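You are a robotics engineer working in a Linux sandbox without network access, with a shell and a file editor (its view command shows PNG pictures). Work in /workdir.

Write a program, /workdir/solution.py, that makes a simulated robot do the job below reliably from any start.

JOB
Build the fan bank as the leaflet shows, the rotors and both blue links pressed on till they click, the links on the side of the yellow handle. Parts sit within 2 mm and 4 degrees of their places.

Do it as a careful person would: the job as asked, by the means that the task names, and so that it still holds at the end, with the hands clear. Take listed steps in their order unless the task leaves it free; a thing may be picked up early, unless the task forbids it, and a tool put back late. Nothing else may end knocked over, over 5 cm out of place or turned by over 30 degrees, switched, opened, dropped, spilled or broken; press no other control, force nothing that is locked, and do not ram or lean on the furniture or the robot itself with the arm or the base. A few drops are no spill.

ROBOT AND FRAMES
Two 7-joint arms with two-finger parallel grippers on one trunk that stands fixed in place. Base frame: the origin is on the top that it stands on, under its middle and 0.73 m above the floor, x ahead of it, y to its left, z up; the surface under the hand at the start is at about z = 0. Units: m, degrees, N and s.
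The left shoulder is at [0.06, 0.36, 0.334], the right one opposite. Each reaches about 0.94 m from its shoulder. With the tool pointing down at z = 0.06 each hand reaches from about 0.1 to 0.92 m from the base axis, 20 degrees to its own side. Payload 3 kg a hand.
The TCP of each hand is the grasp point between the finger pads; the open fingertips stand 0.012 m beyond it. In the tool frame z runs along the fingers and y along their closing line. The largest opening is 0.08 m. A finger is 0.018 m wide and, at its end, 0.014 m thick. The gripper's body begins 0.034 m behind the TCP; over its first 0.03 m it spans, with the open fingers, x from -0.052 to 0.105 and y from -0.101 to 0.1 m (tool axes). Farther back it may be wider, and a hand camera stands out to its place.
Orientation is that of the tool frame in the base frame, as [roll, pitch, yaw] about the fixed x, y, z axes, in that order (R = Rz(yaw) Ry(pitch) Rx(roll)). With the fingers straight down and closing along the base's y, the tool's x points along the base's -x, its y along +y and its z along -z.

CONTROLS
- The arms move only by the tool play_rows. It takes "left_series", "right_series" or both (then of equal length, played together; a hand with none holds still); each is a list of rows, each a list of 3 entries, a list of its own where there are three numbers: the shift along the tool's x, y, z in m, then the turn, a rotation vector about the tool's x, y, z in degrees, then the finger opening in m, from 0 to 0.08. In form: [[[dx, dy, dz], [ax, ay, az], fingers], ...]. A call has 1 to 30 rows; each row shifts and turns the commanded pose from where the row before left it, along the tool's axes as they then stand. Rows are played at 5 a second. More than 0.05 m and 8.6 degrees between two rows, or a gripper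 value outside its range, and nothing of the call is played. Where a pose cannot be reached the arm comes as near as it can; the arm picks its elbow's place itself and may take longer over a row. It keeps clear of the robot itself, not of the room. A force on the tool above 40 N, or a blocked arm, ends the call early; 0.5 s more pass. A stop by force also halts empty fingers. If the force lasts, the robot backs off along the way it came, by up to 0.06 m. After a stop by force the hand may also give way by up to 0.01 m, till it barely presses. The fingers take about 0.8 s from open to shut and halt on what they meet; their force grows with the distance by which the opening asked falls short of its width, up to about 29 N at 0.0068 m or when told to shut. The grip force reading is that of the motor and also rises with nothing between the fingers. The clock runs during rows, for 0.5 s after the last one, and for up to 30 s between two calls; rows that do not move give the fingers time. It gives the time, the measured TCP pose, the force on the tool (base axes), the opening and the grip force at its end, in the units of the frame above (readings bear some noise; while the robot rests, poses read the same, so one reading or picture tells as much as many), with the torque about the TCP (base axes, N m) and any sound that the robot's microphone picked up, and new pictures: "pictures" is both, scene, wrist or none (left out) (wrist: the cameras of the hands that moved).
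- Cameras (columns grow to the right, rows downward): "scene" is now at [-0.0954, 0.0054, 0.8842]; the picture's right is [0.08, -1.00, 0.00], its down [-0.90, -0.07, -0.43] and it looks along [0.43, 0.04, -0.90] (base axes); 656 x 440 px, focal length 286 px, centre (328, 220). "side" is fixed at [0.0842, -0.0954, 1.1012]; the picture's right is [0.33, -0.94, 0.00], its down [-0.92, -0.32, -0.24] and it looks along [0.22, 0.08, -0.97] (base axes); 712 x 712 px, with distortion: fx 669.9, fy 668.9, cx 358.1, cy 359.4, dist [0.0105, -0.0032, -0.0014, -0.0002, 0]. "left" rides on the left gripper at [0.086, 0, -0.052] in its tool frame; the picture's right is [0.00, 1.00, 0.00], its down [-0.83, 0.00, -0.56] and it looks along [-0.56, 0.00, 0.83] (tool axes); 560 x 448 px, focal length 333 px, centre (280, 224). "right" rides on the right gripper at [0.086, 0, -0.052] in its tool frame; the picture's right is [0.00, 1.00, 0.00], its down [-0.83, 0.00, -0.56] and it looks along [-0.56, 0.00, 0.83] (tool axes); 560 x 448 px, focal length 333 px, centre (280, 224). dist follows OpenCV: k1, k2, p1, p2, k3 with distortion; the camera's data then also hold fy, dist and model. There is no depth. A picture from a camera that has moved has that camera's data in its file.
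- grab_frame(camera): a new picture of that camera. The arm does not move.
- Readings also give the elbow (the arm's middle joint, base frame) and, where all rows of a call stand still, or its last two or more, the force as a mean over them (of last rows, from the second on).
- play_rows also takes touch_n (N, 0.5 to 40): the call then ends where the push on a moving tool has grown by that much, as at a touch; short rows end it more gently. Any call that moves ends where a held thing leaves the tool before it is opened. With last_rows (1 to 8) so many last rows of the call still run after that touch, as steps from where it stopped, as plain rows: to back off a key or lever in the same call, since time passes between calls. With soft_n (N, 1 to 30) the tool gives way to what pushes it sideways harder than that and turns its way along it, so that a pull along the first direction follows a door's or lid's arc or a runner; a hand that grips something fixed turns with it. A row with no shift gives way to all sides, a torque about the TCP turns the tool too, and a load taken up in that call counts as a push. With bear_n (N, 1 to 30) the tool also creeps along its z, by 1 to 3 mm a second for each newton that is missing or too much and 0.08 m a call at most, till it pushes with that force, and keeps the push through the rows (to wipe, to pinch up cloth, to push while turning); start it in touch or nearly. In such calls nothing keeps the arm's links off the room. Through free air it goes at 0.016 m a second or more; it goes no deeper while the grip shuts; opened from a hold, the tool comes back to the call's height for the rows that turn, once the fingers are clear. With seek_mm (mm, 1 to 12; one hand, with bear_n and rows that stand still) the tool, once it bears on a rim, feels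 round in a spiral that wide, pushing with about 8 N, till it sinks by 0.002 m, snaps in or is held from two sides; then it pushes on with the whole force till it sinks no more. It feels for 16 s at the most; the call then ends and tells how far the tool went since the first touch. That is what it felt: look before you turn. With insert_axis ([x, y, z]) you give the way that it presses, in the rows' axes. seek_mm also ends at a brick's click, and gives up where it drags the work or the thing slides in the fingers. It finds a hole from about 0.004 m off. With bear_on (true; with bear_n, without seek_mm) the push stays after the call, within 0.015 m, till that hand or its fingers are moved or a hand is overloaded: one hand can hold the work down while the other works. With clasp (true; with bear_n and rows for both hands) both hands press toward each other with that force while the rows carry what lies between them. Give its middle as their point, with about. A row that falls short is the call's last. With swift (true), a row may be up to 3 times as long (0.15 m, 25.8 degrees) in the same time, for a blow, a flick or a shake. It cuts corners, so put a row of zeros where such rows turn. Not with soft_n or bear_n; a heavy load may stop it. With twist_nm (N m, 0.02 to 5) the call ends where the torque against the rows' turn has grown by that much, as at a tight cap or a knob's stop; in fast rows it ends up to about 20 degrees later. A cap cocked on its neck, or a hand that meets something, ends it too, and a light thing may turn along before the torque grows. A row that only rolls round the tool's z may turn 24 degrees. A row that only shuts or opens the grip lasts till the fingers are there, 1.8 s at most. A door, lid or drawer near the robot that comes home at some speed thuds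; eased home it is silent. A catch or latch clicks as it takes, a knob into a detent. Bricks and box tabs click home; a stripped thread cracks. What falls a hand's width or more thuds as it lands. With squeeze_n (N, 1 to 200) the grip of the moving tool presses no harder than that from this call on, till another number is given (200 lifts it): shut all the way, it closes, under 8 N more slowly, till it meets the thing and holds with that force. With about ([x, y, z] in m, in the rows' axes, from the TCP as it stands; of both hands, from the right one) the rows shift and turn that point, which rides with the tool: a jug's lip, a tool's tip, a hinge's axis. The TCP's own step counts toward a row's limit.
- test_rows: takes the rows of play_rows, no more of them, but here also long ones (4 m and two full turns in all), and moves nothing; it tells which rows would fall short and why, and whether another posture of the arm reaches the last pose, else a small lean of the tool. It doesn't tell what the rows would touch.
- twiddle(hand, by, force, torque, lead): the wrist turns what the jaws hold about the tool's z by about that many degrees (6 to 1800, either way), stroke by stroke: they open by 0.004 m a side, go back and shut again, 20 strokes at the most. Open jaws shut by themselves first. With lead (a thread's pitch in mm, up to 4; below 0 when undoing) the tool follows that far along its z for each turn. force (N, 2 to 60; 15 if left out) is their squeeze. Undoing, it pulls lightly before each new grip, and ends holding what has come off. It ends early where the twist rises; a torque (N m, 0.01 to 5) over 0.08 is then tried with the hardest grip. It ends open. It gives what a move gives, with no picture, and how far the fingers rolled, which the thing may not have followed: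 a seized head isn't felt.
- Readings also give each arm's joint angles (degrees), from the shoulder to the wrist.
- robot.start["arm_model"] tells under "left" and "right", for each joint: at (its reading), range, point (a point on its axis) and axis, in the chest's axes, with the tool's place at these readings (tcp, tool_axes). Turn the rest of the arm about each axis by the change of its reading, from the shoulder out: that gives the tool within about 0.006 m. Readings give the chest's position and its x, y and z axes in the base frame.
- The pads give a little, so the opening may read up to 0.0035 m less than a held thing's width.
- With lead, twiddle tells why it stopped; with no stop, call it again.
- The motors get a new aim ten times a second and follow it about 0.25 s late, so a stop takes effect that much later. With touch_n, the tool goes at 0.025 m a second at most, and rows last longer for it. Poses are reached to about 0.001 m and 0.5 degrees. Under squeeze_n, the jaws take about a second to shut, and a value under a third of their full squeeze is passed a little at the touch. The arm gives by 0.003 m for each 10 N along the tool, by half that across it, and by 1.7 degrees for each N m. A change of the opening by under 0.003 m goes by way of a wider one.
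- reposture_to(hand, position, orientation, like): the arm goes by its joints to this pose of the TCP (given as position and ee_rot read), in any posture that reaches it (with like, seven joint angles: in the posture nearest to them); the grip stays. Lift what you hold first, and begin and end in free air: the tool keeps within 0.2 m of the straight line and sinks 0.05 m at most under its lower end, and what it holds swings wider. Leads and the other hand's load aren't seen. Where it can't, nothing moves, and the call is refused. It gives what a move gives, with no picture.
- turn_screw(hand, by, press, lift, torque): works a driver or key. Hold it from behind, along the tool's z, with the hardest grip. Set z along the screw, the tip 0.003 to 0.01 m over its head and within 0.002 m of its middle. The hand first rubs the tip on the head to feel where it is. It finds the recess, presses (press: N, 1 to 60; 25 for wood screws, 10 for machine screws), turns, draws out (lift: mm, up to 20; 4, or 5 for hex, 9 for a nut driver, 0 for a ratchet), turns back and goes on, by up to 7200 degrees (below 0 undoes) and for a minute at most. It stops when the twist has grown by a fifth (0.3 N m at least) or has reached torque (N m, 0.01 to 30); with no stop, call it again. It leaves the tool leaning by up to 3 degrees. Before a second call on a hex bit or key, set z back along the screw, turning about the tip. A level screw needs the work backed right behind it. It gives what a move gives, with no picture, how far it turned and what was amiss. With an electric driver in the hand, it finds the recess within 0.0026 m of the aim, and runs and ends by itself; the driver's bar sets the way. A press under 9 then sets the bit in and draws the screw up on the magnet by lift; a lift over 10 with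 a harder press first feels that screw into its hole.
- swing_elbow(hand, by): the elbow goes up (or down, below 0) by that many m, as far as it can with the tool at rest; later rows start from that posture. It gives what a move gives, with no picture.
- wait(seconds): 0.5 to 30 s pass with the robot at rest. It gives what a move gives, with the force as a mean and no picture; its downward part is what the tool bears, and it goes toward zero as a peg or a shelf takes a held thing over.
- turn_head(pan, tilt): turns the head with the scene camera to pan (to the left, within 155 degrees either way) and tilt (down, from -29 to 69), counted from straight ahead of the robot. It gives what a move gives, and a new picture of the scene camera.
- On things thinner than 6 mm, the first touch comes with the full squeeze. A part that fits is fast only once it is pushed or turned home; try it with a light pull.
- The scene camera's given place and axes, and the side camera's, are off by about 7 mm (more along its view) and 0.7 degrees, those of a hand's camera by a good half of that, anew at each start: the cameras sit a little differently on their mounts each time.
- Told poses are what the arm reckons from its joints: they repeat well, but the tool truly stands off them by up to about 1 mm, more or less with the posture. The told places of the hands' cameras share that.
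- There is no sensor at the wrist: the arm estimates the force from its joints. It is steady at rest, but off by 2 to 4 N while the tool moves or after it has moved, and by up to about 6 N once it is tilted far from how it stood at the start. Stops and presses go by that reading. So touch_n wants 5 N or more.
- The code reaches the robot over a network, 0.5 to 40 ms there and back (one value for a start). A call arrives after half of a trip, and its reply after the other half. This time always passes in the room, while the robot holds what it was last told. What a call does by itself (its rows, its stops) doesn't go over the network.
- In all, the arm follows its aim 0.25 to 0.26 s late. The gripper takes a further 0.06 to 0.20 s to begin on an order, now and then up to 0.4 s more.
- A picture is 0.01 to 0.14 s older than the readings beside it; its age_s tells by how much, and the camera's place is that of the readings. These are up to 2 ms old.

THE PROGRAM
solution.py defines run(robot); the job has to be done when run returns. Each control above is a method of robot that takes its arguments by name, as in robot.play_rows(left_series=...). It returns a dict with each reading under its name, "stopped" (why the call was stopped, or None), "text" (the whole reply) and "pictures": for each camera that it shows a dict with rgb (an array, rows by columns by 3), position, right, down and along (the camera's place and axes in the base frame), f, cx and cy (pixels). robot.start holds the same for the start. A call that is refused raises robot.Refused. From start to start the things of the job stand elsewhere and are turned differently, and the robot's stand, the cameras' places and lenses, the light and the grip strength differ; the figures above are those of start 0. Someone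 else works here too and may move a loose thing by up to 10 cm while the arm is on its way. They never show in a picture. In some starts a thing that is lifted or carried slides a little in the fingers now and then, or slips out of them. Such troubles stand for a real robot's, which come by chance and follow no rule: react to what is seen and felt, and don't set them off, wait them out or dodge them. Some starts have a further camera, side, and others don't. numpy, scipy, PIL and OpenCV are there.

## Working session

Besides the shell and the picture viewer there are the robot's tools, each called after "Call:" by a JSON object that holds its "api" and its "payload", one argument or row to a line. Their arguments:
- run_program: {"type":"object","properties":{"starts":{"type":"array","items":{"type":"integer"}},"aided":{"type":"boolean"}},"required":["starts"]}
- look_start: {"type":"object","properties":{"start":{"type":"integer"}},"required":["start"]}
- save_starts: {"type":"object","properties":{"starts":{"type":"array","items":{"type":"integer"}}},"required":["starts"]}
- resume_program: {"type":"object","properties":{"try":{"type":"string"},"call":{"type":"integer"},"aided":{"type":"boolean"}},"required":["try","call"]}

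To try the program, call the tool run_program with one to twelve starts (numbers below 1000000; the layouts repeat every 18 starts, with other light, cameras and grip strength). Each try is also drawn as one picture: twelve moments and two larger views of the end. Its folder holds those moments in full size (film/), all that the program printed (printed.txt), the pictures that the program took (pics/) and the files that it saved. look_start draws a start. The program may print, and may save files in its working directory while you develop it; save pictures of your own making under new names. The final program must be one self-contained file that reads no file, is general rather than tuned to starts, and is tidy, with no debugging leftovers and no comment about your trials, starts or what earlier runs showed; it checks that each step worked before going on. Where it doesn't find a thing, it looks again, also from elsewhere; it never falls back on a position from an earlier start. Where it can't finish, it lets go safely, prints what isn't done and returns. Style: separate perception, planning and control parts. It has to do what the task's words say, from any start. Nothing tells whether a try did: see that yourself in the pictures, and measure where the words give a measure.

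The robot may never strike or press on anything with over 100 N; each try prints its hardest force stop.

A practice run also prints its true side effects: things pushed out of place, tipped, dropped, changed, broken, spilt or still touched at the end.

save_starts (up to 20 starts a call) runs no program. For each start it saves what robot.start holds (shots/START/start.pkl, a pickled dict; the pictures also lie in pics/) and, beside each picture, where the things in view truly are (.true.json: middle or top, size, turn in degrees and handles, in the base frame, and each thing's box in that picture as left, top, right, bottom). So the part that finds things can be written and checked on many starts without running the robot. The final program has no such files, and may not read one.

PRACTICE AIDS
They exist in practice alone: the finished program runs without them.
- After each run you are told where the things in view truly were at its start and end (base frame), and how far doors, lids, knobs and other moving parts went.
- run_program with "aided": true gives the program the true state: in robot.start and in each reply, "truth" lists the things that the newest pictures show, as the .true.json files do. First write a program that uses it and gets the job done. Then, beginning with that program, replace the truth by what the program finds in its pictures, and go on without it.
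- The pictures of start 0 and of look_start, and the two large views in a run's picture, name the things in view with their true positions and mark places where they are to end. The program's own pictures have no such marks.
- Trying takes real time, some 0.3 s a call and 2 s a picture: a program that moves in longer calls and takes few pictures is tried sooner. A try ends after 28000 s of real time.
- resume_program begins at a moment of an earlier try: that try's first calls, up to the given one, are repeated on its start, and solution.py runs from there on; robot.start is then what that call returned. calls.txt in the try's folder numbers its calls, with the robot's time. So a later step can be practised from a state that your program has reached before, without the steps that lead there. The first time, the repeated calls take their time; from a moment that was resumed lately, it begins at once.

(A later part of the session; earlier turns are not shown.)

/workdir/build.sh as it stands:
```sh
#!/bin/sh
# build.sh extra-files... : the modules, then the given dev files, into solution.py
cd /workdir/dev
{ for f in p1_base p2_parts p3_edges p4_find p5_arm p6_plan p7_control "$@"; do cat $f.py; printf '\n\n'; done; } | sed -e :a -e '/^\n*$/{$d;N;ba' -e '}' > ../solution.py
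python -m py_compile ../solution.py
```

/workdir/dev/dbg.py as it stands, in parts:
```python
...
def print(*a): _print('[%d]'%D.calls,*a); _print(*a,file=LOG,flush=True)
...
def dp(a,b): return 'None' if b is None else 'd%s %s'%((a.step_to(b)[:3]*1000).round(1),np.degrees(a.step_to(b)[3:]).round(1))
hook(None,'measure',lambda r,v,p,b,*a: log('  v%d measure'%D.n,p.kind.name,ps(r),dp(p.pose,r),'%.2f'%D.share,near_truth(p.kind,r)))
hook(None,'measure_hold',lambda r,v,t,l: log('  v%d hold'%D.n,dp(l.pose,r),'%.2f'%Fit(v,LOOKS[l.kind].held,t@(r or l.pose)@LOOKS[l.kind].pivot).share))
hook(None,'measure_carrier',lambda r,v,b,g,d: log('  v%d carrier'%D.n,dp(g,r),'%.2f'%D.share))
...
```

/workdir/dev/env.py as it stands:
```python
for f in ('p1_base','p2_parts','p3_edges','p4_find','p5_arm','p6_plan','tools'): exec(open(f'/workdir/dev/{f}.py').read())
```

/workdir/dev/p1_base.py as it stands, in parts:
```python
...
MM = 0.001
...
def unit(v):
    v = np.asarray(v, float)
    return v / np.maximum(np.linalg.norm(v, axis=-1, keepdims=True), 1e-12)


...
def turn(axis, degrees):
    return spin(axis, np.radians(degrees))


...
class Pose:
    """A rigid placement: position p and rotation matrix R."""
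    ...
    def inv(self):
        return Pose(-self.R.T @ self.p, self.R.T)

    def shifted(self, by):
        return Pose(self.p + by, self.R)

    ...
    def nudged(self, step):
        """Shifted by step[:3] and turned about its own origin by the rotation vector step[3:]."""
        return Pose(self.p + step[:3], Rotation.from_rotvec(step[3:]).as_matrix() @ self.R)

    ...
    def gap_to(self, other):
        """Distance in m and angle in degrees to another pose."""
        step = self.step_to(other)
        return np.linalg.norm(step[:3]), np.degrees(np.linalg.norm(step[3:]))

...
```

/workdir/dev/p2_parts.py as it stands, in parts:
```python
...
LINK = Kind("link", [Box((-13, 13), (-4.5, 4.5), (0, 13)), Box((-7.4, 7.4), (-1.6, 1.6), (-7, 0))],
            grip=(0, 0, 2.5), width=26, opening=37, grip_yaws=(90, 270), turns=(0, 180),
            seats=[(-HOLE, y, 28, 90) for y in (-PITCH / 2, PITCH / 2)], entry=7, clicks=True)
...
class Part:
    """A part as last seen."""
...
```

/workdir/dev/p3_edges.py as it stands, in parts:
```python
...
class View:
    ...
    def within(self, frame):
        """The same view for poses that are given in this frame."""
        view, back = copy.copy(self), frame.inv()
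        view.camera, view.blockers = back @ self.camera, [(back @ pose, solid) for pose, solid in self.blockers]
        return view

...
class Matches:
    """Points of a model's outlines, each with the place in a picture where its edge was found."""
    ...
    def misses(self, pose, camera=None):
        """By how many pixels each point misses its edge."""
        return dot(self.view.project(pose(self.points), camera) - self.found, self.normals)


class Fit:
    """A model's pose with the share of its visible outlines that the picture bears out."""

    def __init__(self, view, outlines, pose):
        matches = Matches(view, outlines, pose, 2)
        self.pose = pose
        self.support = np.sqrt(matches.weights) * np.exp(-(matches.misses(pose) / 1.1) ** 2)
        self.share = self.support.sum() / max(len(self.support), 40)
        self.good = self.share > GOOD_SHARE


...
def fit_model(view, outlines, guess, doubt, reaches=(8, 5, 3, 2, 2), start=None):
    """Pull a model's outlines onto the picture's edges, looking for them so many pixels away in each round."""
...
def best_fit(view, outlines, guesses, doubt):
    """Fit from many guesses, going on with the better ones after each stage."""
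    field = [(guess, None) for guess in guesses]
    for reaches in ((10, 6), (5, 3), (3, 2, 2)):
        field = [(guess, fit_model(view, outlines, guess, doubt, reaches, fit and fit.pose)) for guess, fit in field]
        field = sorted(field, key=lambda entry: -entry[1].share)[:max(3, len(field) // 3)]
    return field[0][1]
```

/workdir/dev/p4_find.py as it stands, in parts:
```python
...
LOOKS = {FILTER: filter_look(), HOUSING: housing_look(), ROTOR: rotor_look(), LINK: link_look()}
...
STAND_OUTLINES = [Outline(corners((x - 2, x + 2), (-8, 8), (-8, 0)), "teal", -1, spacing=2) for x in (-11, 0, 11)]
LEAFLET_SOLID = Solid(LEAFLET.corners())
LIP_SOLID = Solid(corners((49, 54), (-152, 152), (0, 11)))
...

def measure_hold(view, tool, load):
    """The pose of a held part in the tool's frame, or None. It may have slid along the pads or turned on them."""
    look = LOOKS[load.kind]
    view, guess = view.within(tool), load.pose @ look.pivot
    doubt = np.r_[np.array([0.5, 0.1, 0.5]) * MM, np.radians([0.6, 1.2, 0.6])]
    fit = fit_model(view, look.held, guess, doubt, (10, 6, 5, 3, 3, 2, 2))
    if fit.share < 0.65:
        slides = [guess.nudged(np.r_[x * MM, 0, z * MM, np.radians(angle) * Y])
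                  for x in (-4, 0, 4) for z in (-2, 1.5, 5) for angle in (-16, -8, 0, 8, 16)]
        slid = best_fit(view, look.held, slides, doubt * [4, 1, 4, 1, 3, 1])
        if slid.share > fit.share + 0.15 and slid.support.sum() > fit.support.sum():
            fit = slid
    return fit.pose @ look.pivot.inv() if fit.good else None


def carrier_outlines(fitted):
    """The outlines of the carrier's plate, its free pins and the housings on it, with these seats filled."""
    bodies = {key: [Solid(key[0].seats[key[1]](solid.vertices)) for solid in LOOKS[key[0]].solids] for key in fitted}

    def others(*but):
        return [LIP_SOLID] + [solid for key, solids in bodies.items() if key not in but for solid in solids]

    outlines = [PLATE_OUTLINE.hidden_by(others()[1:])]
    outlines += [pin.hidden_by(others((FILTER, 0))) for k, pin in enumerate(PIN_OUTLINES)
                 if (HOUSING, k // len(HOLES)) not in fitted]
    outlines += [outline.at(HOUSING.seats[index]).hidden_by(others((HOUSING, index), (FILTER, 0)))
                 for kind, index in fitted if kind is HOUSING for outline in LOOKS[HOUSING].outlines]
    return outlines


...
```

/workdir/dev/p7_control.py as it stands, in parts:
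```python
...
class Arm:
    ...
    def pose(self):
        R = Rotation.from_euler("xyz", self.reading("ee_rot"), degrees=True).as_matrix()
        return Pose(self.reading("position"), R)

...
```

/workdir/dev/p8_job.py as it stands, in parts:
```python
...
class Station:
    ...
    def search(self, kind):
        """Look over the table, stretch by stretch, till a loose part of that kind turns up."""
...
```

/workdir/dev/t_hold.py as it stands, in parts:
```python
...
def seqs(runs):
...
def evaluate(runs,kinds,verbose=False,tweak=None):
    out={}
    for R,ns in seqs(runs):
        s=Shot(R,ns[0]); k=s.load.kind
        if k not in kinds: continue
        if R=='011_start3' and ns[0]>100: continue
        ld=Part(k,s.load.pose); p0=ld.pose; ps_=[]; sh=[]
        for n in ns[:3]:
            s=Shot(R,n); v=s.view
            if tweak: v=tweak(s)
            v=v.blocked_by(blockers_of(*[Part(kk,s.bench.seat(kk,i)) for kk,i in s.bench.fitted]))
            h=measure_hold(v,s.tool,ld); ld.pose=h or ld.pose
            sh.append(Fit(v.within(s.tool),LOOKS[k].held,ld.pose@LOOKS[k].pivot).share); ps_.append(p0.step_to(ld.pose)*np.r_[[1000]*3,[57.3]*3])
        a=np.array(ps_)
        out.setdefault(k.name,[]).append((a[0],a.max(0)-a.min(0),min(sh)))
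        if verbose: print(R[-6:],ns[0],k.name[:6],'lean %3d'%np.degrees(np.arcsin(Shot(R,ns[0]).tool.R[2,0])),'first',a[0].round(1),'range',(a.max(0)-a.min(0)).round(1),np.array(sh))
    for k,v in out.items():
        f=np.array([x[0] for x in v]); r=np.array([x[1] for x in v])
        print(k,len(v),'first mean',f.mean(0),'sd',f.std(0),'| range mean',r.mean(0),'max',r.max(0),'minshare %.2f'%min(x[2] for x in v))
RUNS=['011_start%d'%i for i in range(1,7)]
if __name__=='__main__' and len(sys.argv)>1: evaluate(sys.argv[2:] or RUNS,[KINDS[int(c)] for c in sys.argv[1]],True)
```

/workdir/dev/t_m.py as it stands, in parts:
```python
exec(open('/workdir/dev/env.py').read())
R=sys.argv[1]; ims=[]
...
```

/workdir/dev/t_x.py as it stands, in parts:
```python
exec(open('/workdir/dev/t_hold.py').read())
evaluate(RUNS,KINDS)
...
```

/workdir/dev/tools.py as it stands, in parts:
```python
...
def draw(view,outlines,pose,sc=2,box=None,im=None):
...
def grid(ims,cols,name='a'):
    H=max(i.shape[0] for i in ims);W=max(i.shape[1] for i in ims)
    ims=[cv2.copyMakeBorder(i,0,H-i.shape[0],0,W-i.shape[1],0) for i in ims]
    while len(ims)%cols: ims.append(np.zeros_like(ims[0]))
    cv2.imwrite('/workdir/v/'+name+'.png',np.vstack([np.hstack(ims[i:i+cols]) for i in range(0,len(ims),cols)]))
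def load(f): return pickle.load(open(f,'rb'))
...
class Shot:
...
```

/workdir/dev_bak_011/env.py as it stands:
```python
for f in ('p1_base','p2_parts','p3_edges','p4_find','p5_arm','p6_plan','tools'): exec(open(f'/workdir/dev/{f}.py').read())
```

```bash
cd /workdir && python - <<'E'
s=open('dev/p4_find.py').read()
a=s.index('def measure_hold'); b=s.index('def carrier_outlines')
s=s[:a]+'''def measure_hold(view, tool, load):
    """The pose of a held part in the tool's frame, or None. It may have slid down the pads or turned on them."""
    look = LOOKS[load.kind]
    pads = Pose(R=turn(Y, np.degrees(np.arctan2(-tool.R[2, 0], -tool.R[2, 2]))))      # its z leads down along them
    view, guess = view.within(tool @ pads), pads.inv() @ load.pose @ look.pivot
    doubt = 0.15 * np.r_[MM, MM, MM, np.full(3, 1 / load.kind.radius)]
    fit = fit_model(view, look.held, guess, doubt, (10, 6, 5, 3, 3, 2, 2))
    moved = guess.gap_to(fit.pose)[0] > 0.8 * MM
    if moved or fit.share < 0.65:
        slides = [guess.nudged(np.r_[z * MM * Z, np.radians(angle) * Y])
                  for z in (-2, 0, 2, 4, 6, 8) for angle in (0, -6, 6, -13, 13)]
        slid = best_fit(view, look.held, slides, doubt * [2, 1, 8, 2, 2, 4])
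        gain = slid.share - fit.share - 0.004 * guess.gap_to(slid.pose)[1]
        if gain > (-0.04 if moved else 0.12) and slid.support.sum() > 0.9 * fit.support.sum():
            fit = slid
    return pads @ fit.pose @ look.pivot.inv() if fit.good else None


'''+s[b:]
open('dev/p4_find.py','w').write(s)
s=open('dev/t_hold.py').read()
s=s.replace("ld=Part(k,s.load.pose); p0=ld.pose;","c=np.array((0,0,6.5) if k is LINK else k.grip)*MM; ld=Part(k,s.load.pose.shifted(-s.load.pose(c)[1]*Y)); p0=ld.pose;")
open('dev/t_hold.py','w').write(s)
E
cat > /tmp/flt.py <<'E'
import sys,re,numpy as np
for l in sys.stdin:
    m=re.search(r'first \[(.*?)\] range \[(.*?)\] \[(.*?)\]',l)
    if m and 'dust' not in l:
        a=np.abs(np.array(m.group(1).split()+m.group(2).split(),float))
        if a[[0,1,2,6,7,8]].max()<1.0 and a.max()<3 and min(map(float,m.group(3).split()))>0.62: continue
    print(l,end='')
E
python dev/t_hold.py 0123 | python /tmp/flt.py
```

```text
start1 16 dust f lean  10 first [-0.   0.1 -0.3  0.1  0.  -0. ] range [1.4 0.1 6.5 0.1 6.  0.2] [0.84 0.74 0.89]
start2 16 dust f lean  10 first [ 0.1  0.  -0.2  0.   0.  -0. ] range [1.2 0.2 0.5 0.1 0.  0.2] [0.85 0.78 0.67]
start2 28 housin lean   0 first [-0.1 -0.1  0.1  0.   0.   0.1] range [0.3 0.  1.2 0.1 0.3 4.6] [0.87 0.84 0.86]
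start2 68 link lean -31 first [-0.1 -0.  -0.2 -0.4 -0.5  0.2] range [5.2 0.  6.  0.7 7.9 0.1] [0.69 0.92 0.92]
start3 16 dust f lean  -9 first [ 0.1  0.   0.2  0.   0.  -0.1] range [0.  0.  0.1 0.  0.  0. ] [0.72 0.75 0.63]
start3 71 dust f lean  11 first [ 0.1 -0.1 -0.1 -0.1 -0.   0.1] range [0.1 0.  0.1 0.1 0.  0. ] [0.75 0.72 0.91]
start4 17 dust f lean   9 first [-0.1  0.  -0.4  0.   0.  -0. ] range [0.3 0.  0.1 0.  0.1 0. ] [0.9  0.72 0.87]
start4 73 link lean  45 first [ 0.1  0.1  0.6 -0.  -3.  -0. ] range [0.1 0.1 0.2 1.  0.3 0.2] [0.75 0.93 0.92]
start5 17 dust f lean  10 first [ 0.   0.  -0.4  0.   0.  -0. ] range [0.4 0.  0.2 0.  0.1 0. ] [0.89 0.73 0.9 ]
start5 79 link lean  15 first [ -1.3  -0.    9.3   0.1 -34.1  -0.5] range [0. 0. 0. 0. 0. 0.] [0.68 0.14]
start6 16 dust f lean  11 first [-0.1 -0.  -0.4 -0.  -0.   0. ] range [0.2 0.1 0.2 0.1 0.  0.1] [0.81 0.67 0.83]
start6 37 housin lean  -9 first [ 0.1 -0.  -0.2 -0.1 -0.   0.1] range [0.2 0.1 0.6 1.5 0.4 4. ] [0.86 0.84 0.82]
start6 83 link lean  14 first [ 0.   0.2  0.   0.3 -0.9  0.7] range [0.  0.1 0.  0.3 0.1 0.1] [0.6  0.58]
start6 88 link lean  45 first [ 0.2  0.1  0.4 -0.2 -0.3  0.2] range [0.5 0.1 0.2 0.2 3.5 0.2] [0.69 0.85 0.82]
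start6 140 link lean  44 first [-2.4 -0.1  2.6  0.1 -6.1 -0. ] range [0.2 0.1 0.2 0.9 0.7 0.6] [0.78 0.68 0.89]
dust filter 7 first mean [ 0.   -0.   -0.21  0.01  0.01 -0.01] sd [0.09 0.04 0.21 0.05 0.01 0.04] | range mean [0.51 0.07 1.11 0.06 0.89 0.07] max [1.35 0.16 6.52 0.13 6.01 0.16] minshare 0.63
housing 17 first mean [ 0.02 -0.07  0.14  0.05  0.05  0.08] sd [0.24 0.11 0.24 0.19 0.08 0.37] | range mean [0.09 0.06 0.15 0.16 0.13 0.56] max [0.33 0.38 1.24 1.51 0.43 4.57] minshare 0.69
rotor 15 first mean [-0.08 -0.03 -0.04 -0.03  0.1  -0.  ] sd [0.2  0.1  0.22 0.09 0.12 0.02] | range mean [0.08 0.05 0.11 0.12 0.15 0.02] max [0.28 0.18 0.4  0.56 0.62 0.09] minshare 0.76
link 35 first mean [-0.13 -0.03  0.35  0.01 -1.42  0.05] sd [0.47 0.08 1.63 0.3  5.8  0.23] | range mean [0.27 0.04 0.28 0.3  1.02 0.19] max [5.17 0.17 6.03 1.08 7.94 0.65] minshare 0.14
```

```bash
cd /workdir && cat > dev/t_x.py <<'E'
exec(open('/workdir/dev/env.py').read())
ims=[]
for R,n0,ns in ((1,16,(16,17,18)),(2,16,(16,17,18)),(2,68,(68,69))):
  s=Shot('011_start%d'%R,n0); k=s.load.kind; c=np.array((0,0,6.5) if k is LINK else k.grip)*MM; p=s.load.pose.shifted(-s.load.pose(c)[1]*Y)
  for n in ns:
    s=Shot('011_start%d'%R,n); v=s.view
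    f=fit_model(v.within(s.tool),LOOKS[k].held,p@LOOKS[k].pivot,0.15*np.r_[MM,MM,MM,np.full(3,1/k.radius)])
    im=draw(v,LOOKS[k].held,s.tool@f.pose,2,(900,400)); cv2.putText(im,'%d:%d %.2f %s'%(R,n,f.share,dp(p@LOOKS[k].pivot,f.pose)),(5,20),0,0.6,(0,0,255),2); ims.append(im)
grid(ims,2)
E
python dev/t_x.py
```

```text
(no output)
```

View /workdir/v/a.png

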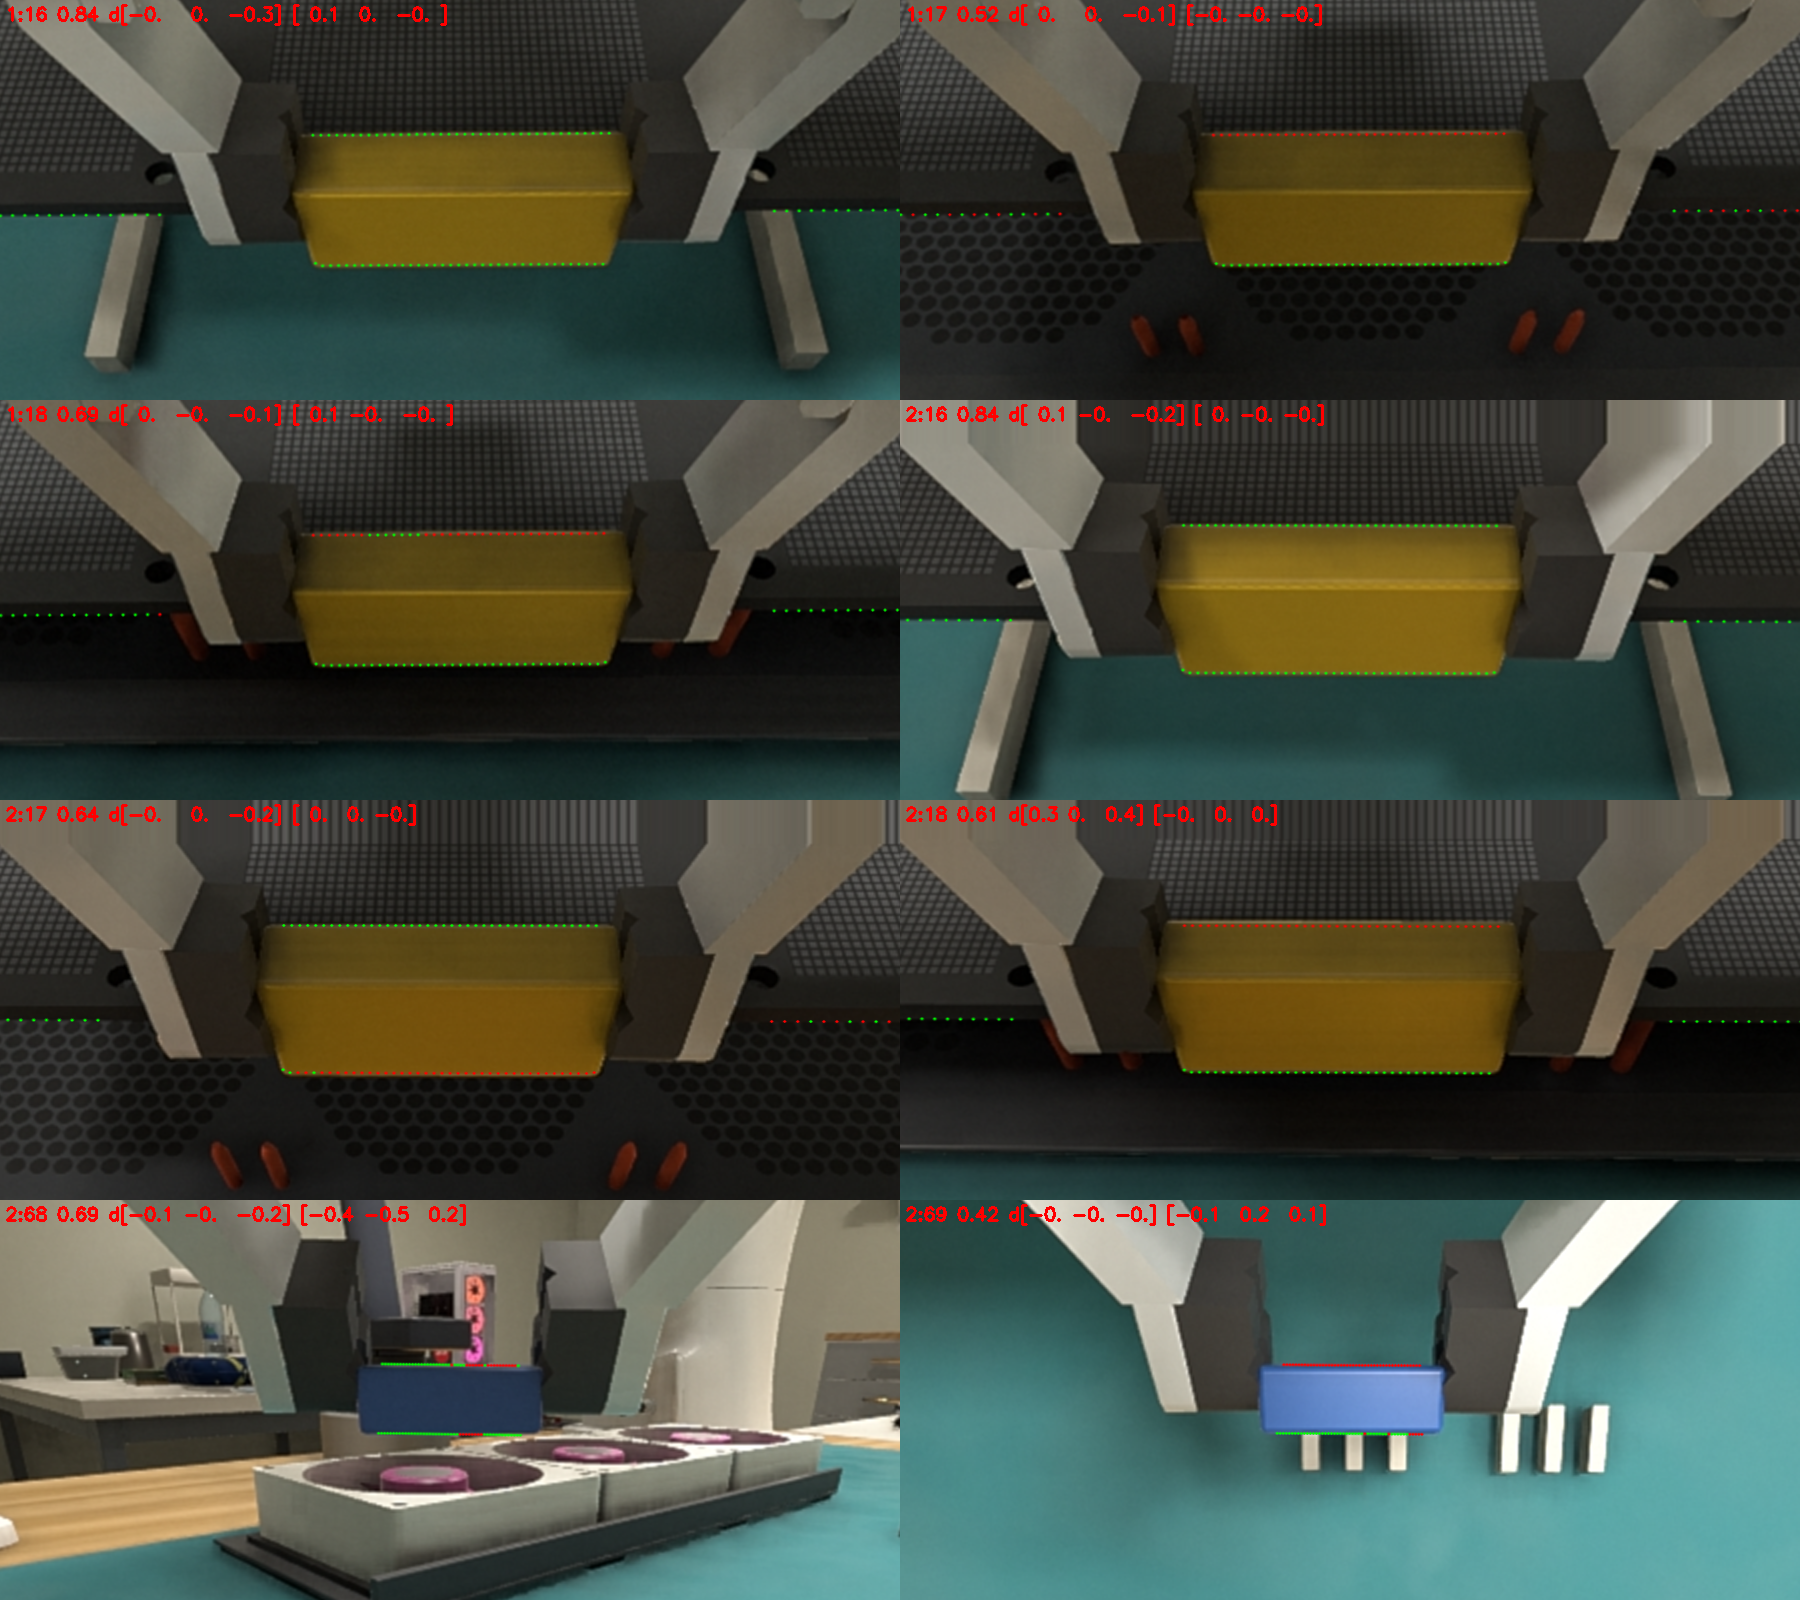

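```bash
cd /workdir && python - <<'E'
def sub(f,a,b,n=1):
    s=open('dev/'+f).read(); assert s.count(a)==1,(f,a,s.count(a))
    open('dev/'+f,'w').write(s.replace(a,b))
sub('p3_edges.py','''    """A model's pose with the share of its visible outlines that the picture bears out."""

    def __init__(self, view, outlines, pose):
        matches = Matches(view, outlines, pose, 2)
        self.pose = pose
        self.support = np.sqrt(matches.weights) * np.exp(-(matches.misses(pose) / 1.1) ** 2)
''','''    """A model's pose with the share of its visible outlines that the picture bears out, to about slack pixels."""

    def __init__(self, view, outlines, pose, slack=1.1):
        matches = Matches(view, outlines, pose, round(1.6 * slack))
        self.pose = pose
        self.support = np.sqrt(matches.weights) * np.exp(-(matches.misses(pose) / slack) ** 2)
''')
s=open('dev/p4_find.py').read()
a=s.index('    fit = fit_model(view, look.held, guess'); b=s.index('    return pads @')
s=s[:a]+'''    fit = Fit(view, look.held, fit_model(view, look.held, guess, doubt, (10, 6, 5, 3, 3, 2, 2)).pose, NEAR_SLACK)
    moved = guess.gap_to(fit.pose)[0] > 0.8 * MM
    if moved or fit.share < 0.7:
        slides = [guess.nudged(np.r_[z * MM * Z, np.radians(angle) * Y])
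                  for z in (-2, 0, 2, 4, 6, 8) for angle in (0, -5, 5, -12, 12)]
        slid = Fit(view, look.held, best_fit(view, look.held, slides, doubt * [2, 1, 8, 2, 3, 4]).pose, NEAR_SLACK)
        gain = slid.share - fit.share - 1.5e-4 * load.kind.radius * guess.gap_to(slid.pose)[1]
        if gain > (-0.04 if moved else 0.12) and slid.support.sum() > 0.9 * fit.support.sum():
            fit = slid
'''+s[b:]
s=s.replace('''LEAFLET_SOLID = ''','''NEAR_SLACK = 2.4                 # pixels by which the rounded edges of a held part may be off
LEAFLET_SOLID = ''')
open('dev/p4_find.py','w').write(s)
sub('t_hold.py','LOOKS[k].pivot).share','LOOKS[k].pivot,NEAR_SLACK).share')
sub('dbg.py','LOOKS[l.kind].pivot).share','LOOKS[l.kind].pivot,NEAR_SLACK).share')
E
python dev/t_hold.py 0123 | python /tmp/flt.py
cat > dev/t_x.py <<'E'
exec(open('/workdir/dev/t_hold.py').read())
# pretend slides: the guess is set back against gravity
res={}
for R,ns in seqs(RUNS[:2]+RUNS[3:]):
    if len(ns)<3: continue
    s=Shot(R,ns[1]); k=s.load.kind; s0=Shot(R,ns[0]); c=np.array((0,0,6.5) if k is LINK else k.grip)*MM
    p=s0.load.pose.shifted(-s0.load.pose(c)[1]*Y); p=measure_hold(s0.view,s0.tool,Part(k,p)) or p; p=measure_hold(s.view,s.tool,Part(k,p)) or p
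    g=unit(-s.tool.R[2]*[1,0,1]); pv=LOOKS[k].pivot
    for d,a in ((1.5,0),(3,0),(5,3)):
        q=(p@pv).nudged(np.r_[-d*MM*g,np.radians(a)*Y])@pv.inv(); h=measure_hold(s.view,s.tool,Part(k,q))
        e=None if h is None else (s.tool@h).p-(s.tool@p).p
        res.setdefault((k.name,d),[]).append('None' if e is None else '%.1f/%.1f'%(np.hypot(*e[:2])*1000,e[2]*1000))
for k,v in res.items(): print(k,' '.join(v))
E
python dev/t_x.py
```

```text
start1 16 dust f lean  10 first [-0.   0.1 -0.3  0.1  0.  -0. ] range [0.2 0.  0.1 0.  0.1 0. ] [0.96 0.78 0.91]
start2 16 dust f lean  10 first [ 0.1  0.  -0.2  0.   0.  -0. ] range [0.4 0.  0.5 0.  0.  0. ] [0.96 0.83 0.79]
start2 28 housin lean   0 first [-0.1 -0.1  0.1  0.   0.   0.1] range [0.3 0.  1.2 0.1 0.3 4.6] [0.94 0.93 0.95]
start2 68 link lean -31 first [-0.1 -0.  -0.2 -0.4 -0.5  0.2] range [3.9 0.  4.1 0.7 3.4 0.2] [0.86 0.96 0.96]
start3 16 dust f lean  -9 first [ 0.1  0.   0.2  0.   0.  -0.1] range [0.  0.  0.1 0.  0.  0. ] [0.9  0.86 0.73]
start3 71 dust f lean  11 first [ 0.1 -0.1 -0.1 -0.1 -0.   0.1] range [0.1 0.  0.1 0.1 0.  0. ] [0.87 0.85 0.95]
start4 17 dust f lean   9 first [-0.1  0.  -0.4  0.   0.  -0. ] range [0.3 0.  0.1 0.  0.1 0. ] [0.98 0.87 0.95]
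start4 73 link lean  45 first [ 0.1  0.1  0.6 -0.  -3.  -0. ] range [0.1 0.1 0.2 1.  0.3 0.2] [0.83 0.98 0.94]
start5 17 dust f lean  10 first [ 0.   0.  -0.4  0.   0.  -0. ] range [0.4 0.  0.2 0.  0.1 0. ] [0.98 0.89 0.97]
start5 79 link lean  15 first [ -1.2  -0.    9.3   0.1 -34.5  -0.4] range [0. 0. 0. 0. 0. 0.] [0.76 0.39]
start6 16 dust f lean  11 first [-0.1 -0.  -0.4 -0.  -0.   0. ] range [0.2 0.1 0.2 0.1 0.  0.1] [0.92 0.84 0.96]
start6 37 housin lean  -9 first [ 0.1 -0.  -0.2 -0.1 -0.   0.1] range [0.2 0.1 0.6 1.5 0.4 4. ] [0.89 0.89 0.88]
start6 83 link lean  14 first [ 0.   0.2  0.   0.3 -0.9  0.7] range [0.  0.1 0.  0.3 0.1 0.1] [0.69 0.6 ]
start6 88 link lean  45 first [ 0.2  0.1  0.4 -0.2 -0.3  0.2] range [0.5 0.1 0.2 0.2 3.5 0.2] [0.8  0.94 0.93]
start6 140 link lean  44 first [-2.6 -0.1  2.7 -0.  -7.  -0.2] range [0.2 0.1 0.3 1.  0.3 0.6] [0.89 0.84 0.97]
dust filter 7 first mean [ 0.   -0.   -0.21  0.01  0.01 -0.01] sd [0.09 0.04 0.21 0.05 0.01 0.04] | range mean [0.23 0.04 0.19 0.04 0.04 0.03] max [0.39 0.11 0.53 0.11 0.06 0.07] minshare 0.73
housing 17 first mean [ 0.02 -0.07  0.14  0.05  0.05  0.08] sd [0.24 0.11 0.24 0.19 0.08 0.37] | range mean [0.09 0.06 0.15 0.16 0.13 0.56] max [0.33 0.38 1.24 1.51 0.43 4.57] minshare 0.79
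rotor 15 first mean [-0.08 -0.03 -0.04 -0.03  0.1  -0.  ] sd [0.19 0.1  0.22 0.09 0.12 0.02] | range mean [0.08 0.05 0.11 0.12 0.15 0.02] max [0.28 0.18 0.4  0.56 0.62 0.09] minshare 0.83
link 35 first mean [-0.13 -0.03  0.35  0.01 -1.46  0.04] sd [0.49 0.08 1.63 0.3  5.89 0.24] | range mean [0.23 0.04 0.23 0.3  0.88 0.2 ] max [3.91 0.17 4.09 1.08 3.45 0.65] minshare 0.39
('dust filter', 1.5) 0.8/0.9 0.8/0.7 0.6/0.6 0.7/0.6 0.7/0.8
('dust filter', 3) 0.9/0.7 0.9/0.7 0.6/0.5 0.7/0.6 0.7/-4.7
('dust filter', 5) 0.8/-2.4 1.1/2.6 0.5/-2.6 2.4/-14.5 0.8/2.6
('housing', 1.5) 0.0/-0.0 0.0/0.0 0.1/0.0 0.0/-0.0 0.0/0.0 0.0/-0.0 0.0/-0.0 0.0/0.0 0.0/0.0 0.0/-0.0 0.0/-0.0 0.0/0.0 0.0/-0.0 0.0/-0.0 0.0/-0.0
('housing', 3) 0.0/-0.0 0.0/0.0 0.1/0.0 0.0/-0.0 0.0/0.0 0.0/-0.0 0.0/-0.0 0.0/0.0 0.0/-0.0 0.0/-0.0 0.0/-0.0 0.0/0.0 0.0/-0.0 0.0/0.0 0.0/-0.0
('housing', 5) 0.0/-0.0 0.0/0.0 0.1/0.0 0.0/-0.0 0.0/0.0 0.0/-0.0 0.0/-0.0 0.0/-0.0 0.0/0.0 0.0/-0.0 0.0/0.0 0.0/0.0 0.0/-0.0 0.0/0.0 0.0/-0.0
('rotor', 1.5) 0.4/0.9 0.4/0.9 0.0/0.0 0.1/-0.1 0.1/-0.0 0.1/-0.0 0.2/-0.1 0.4/0.9 0.1/-0.1 0.2/-0.1 0.2/-0.3 0.1/-0.0 0.2/-0.1 0.2/-0.1 0.1/-0.1
('rotor', 3) 0.1/-0.1 0.0/0.1 0.0/-0.0 0.1/-0.1 0.1/-0.0 0.0/-0.0 0.2/-0.1 0.1/-0.3 0.1/-0.1 0.3/-0.1 0.2/-0.3 0.0/-0.0 0.2/-0.1 0.2/-0.1 0.1/-0.1
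('rotor', 5) 0.1/-0.2 0.1/-0.2 0.0/-0.0 0.1/-0.1 0.1/-0.0 0.1/-0.0 0.1/-0.0 0.1/-0.2 0.2/-0.1 0.2/-0.1 0.2/-0.3 0.1/-0.0 0.2/-0.1 0.2/-0.2 0.1/-0.1
('link', 1.5) 0.4/-0.4 0.1/0.1 0.0/0.1 0.1/1.4 0.1/-0.1 0.5/-0.4 0.1/-0.0 0.4/1.1 0.1/0.0 0.3/-0.4 0.0/0.0 0.6/0.1 0.2/0.0 0.4/0.1 0.1/0.0 0.1/-0.0 0.3/0.0 0.0/0.0 0.2/0.0 0.4/-0.3 0.4/0.4 0.1/0.7 0.2/0.3
('link', 3) 0.5/-0.4 0.1/0.1 0.0/0.1 0.1/2.9 0.1/-0.2 0.5/-0.4 0.1/-0.0 0.2/-0.6 0.1/0.0 0.2/-0.3 0.0/0.0 0.5/0.1 0.2/0.0 0.4/0.1 0.1/0.0 0.0/-0.1 0.2/0.1 0.1/0.0 0.2/0.0 0.4/-0.3 0.4/0.4 0.0/-0.1 0.3/0.4
('link', 5) 0.4/-0.4 0.1/0.1 0.1/-0.1 0.5/4.9 0.1/-0.1 0.4/-0.3 0.1/-0.0 0.3/-0.7 0.1/0.0 0.3/-0.3 0.0/0.0 0.5/0.1 0.1/0.0 0.5/0.1 0.1/0.0 0.1/-0.0 0.3/0.0 0.1/0.0 0.2/0.0 0.4/-0.3 0.3/0.3 0.1/-0.1 0.2/0.3
```

```bash
cd /workdir && ./build.sh p8_job dbg && wc -l solution.py dev/*.py && python -c "import ast;ast.parse(open('solution.py').read())"
```

```text
  2018 solution.py
    94 dev/base.py
    57 dev/dbg.py
    35 dev/e1.py
    28 dev/e2.py
    42 dev/e3.py
    44 dev/e4.py
    50 dev/e5.py
    44 dev/e6.py
    44 dev/e7.py
     1 dev/env.py
    21 dev/geo.py
    81 dev/kin.py
    13 dev/mont.py
   178 dev/p1_base.py
   163 dev/p2_parts.py
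   242 dev/p3_edges.py
   321 dev/p4_find.py
   117 dev/p5_arm.py
   364 dev/p6_plan.py
   175 dev/p7_control.py
   385 dev/p8_job.py
    15 dev/t_balls.py
    62 dev/t_cal.py
    24 dev/t_car.py
    30 dev/t_col.py
    60 dev/t_dim.py
    43 dev/t_dim2.py
    24 dev/t_dim3.py
    20 dev/t_f1.py
    21 dev/t_f2.py
    32 dev/t_hold.py
    16 dev/t_kin.py
    12 dev/t_lay.py
    16 dev/t_leaf.py
    19 dev/t_m.py
    20 dev/t_mast.py
    34 dev/t_plan.py
    10 dev/t_stand.py
    13 dev/t_x.py
    14 dev/t_x2.py
    33 dev/tools.py
  5035 total
```

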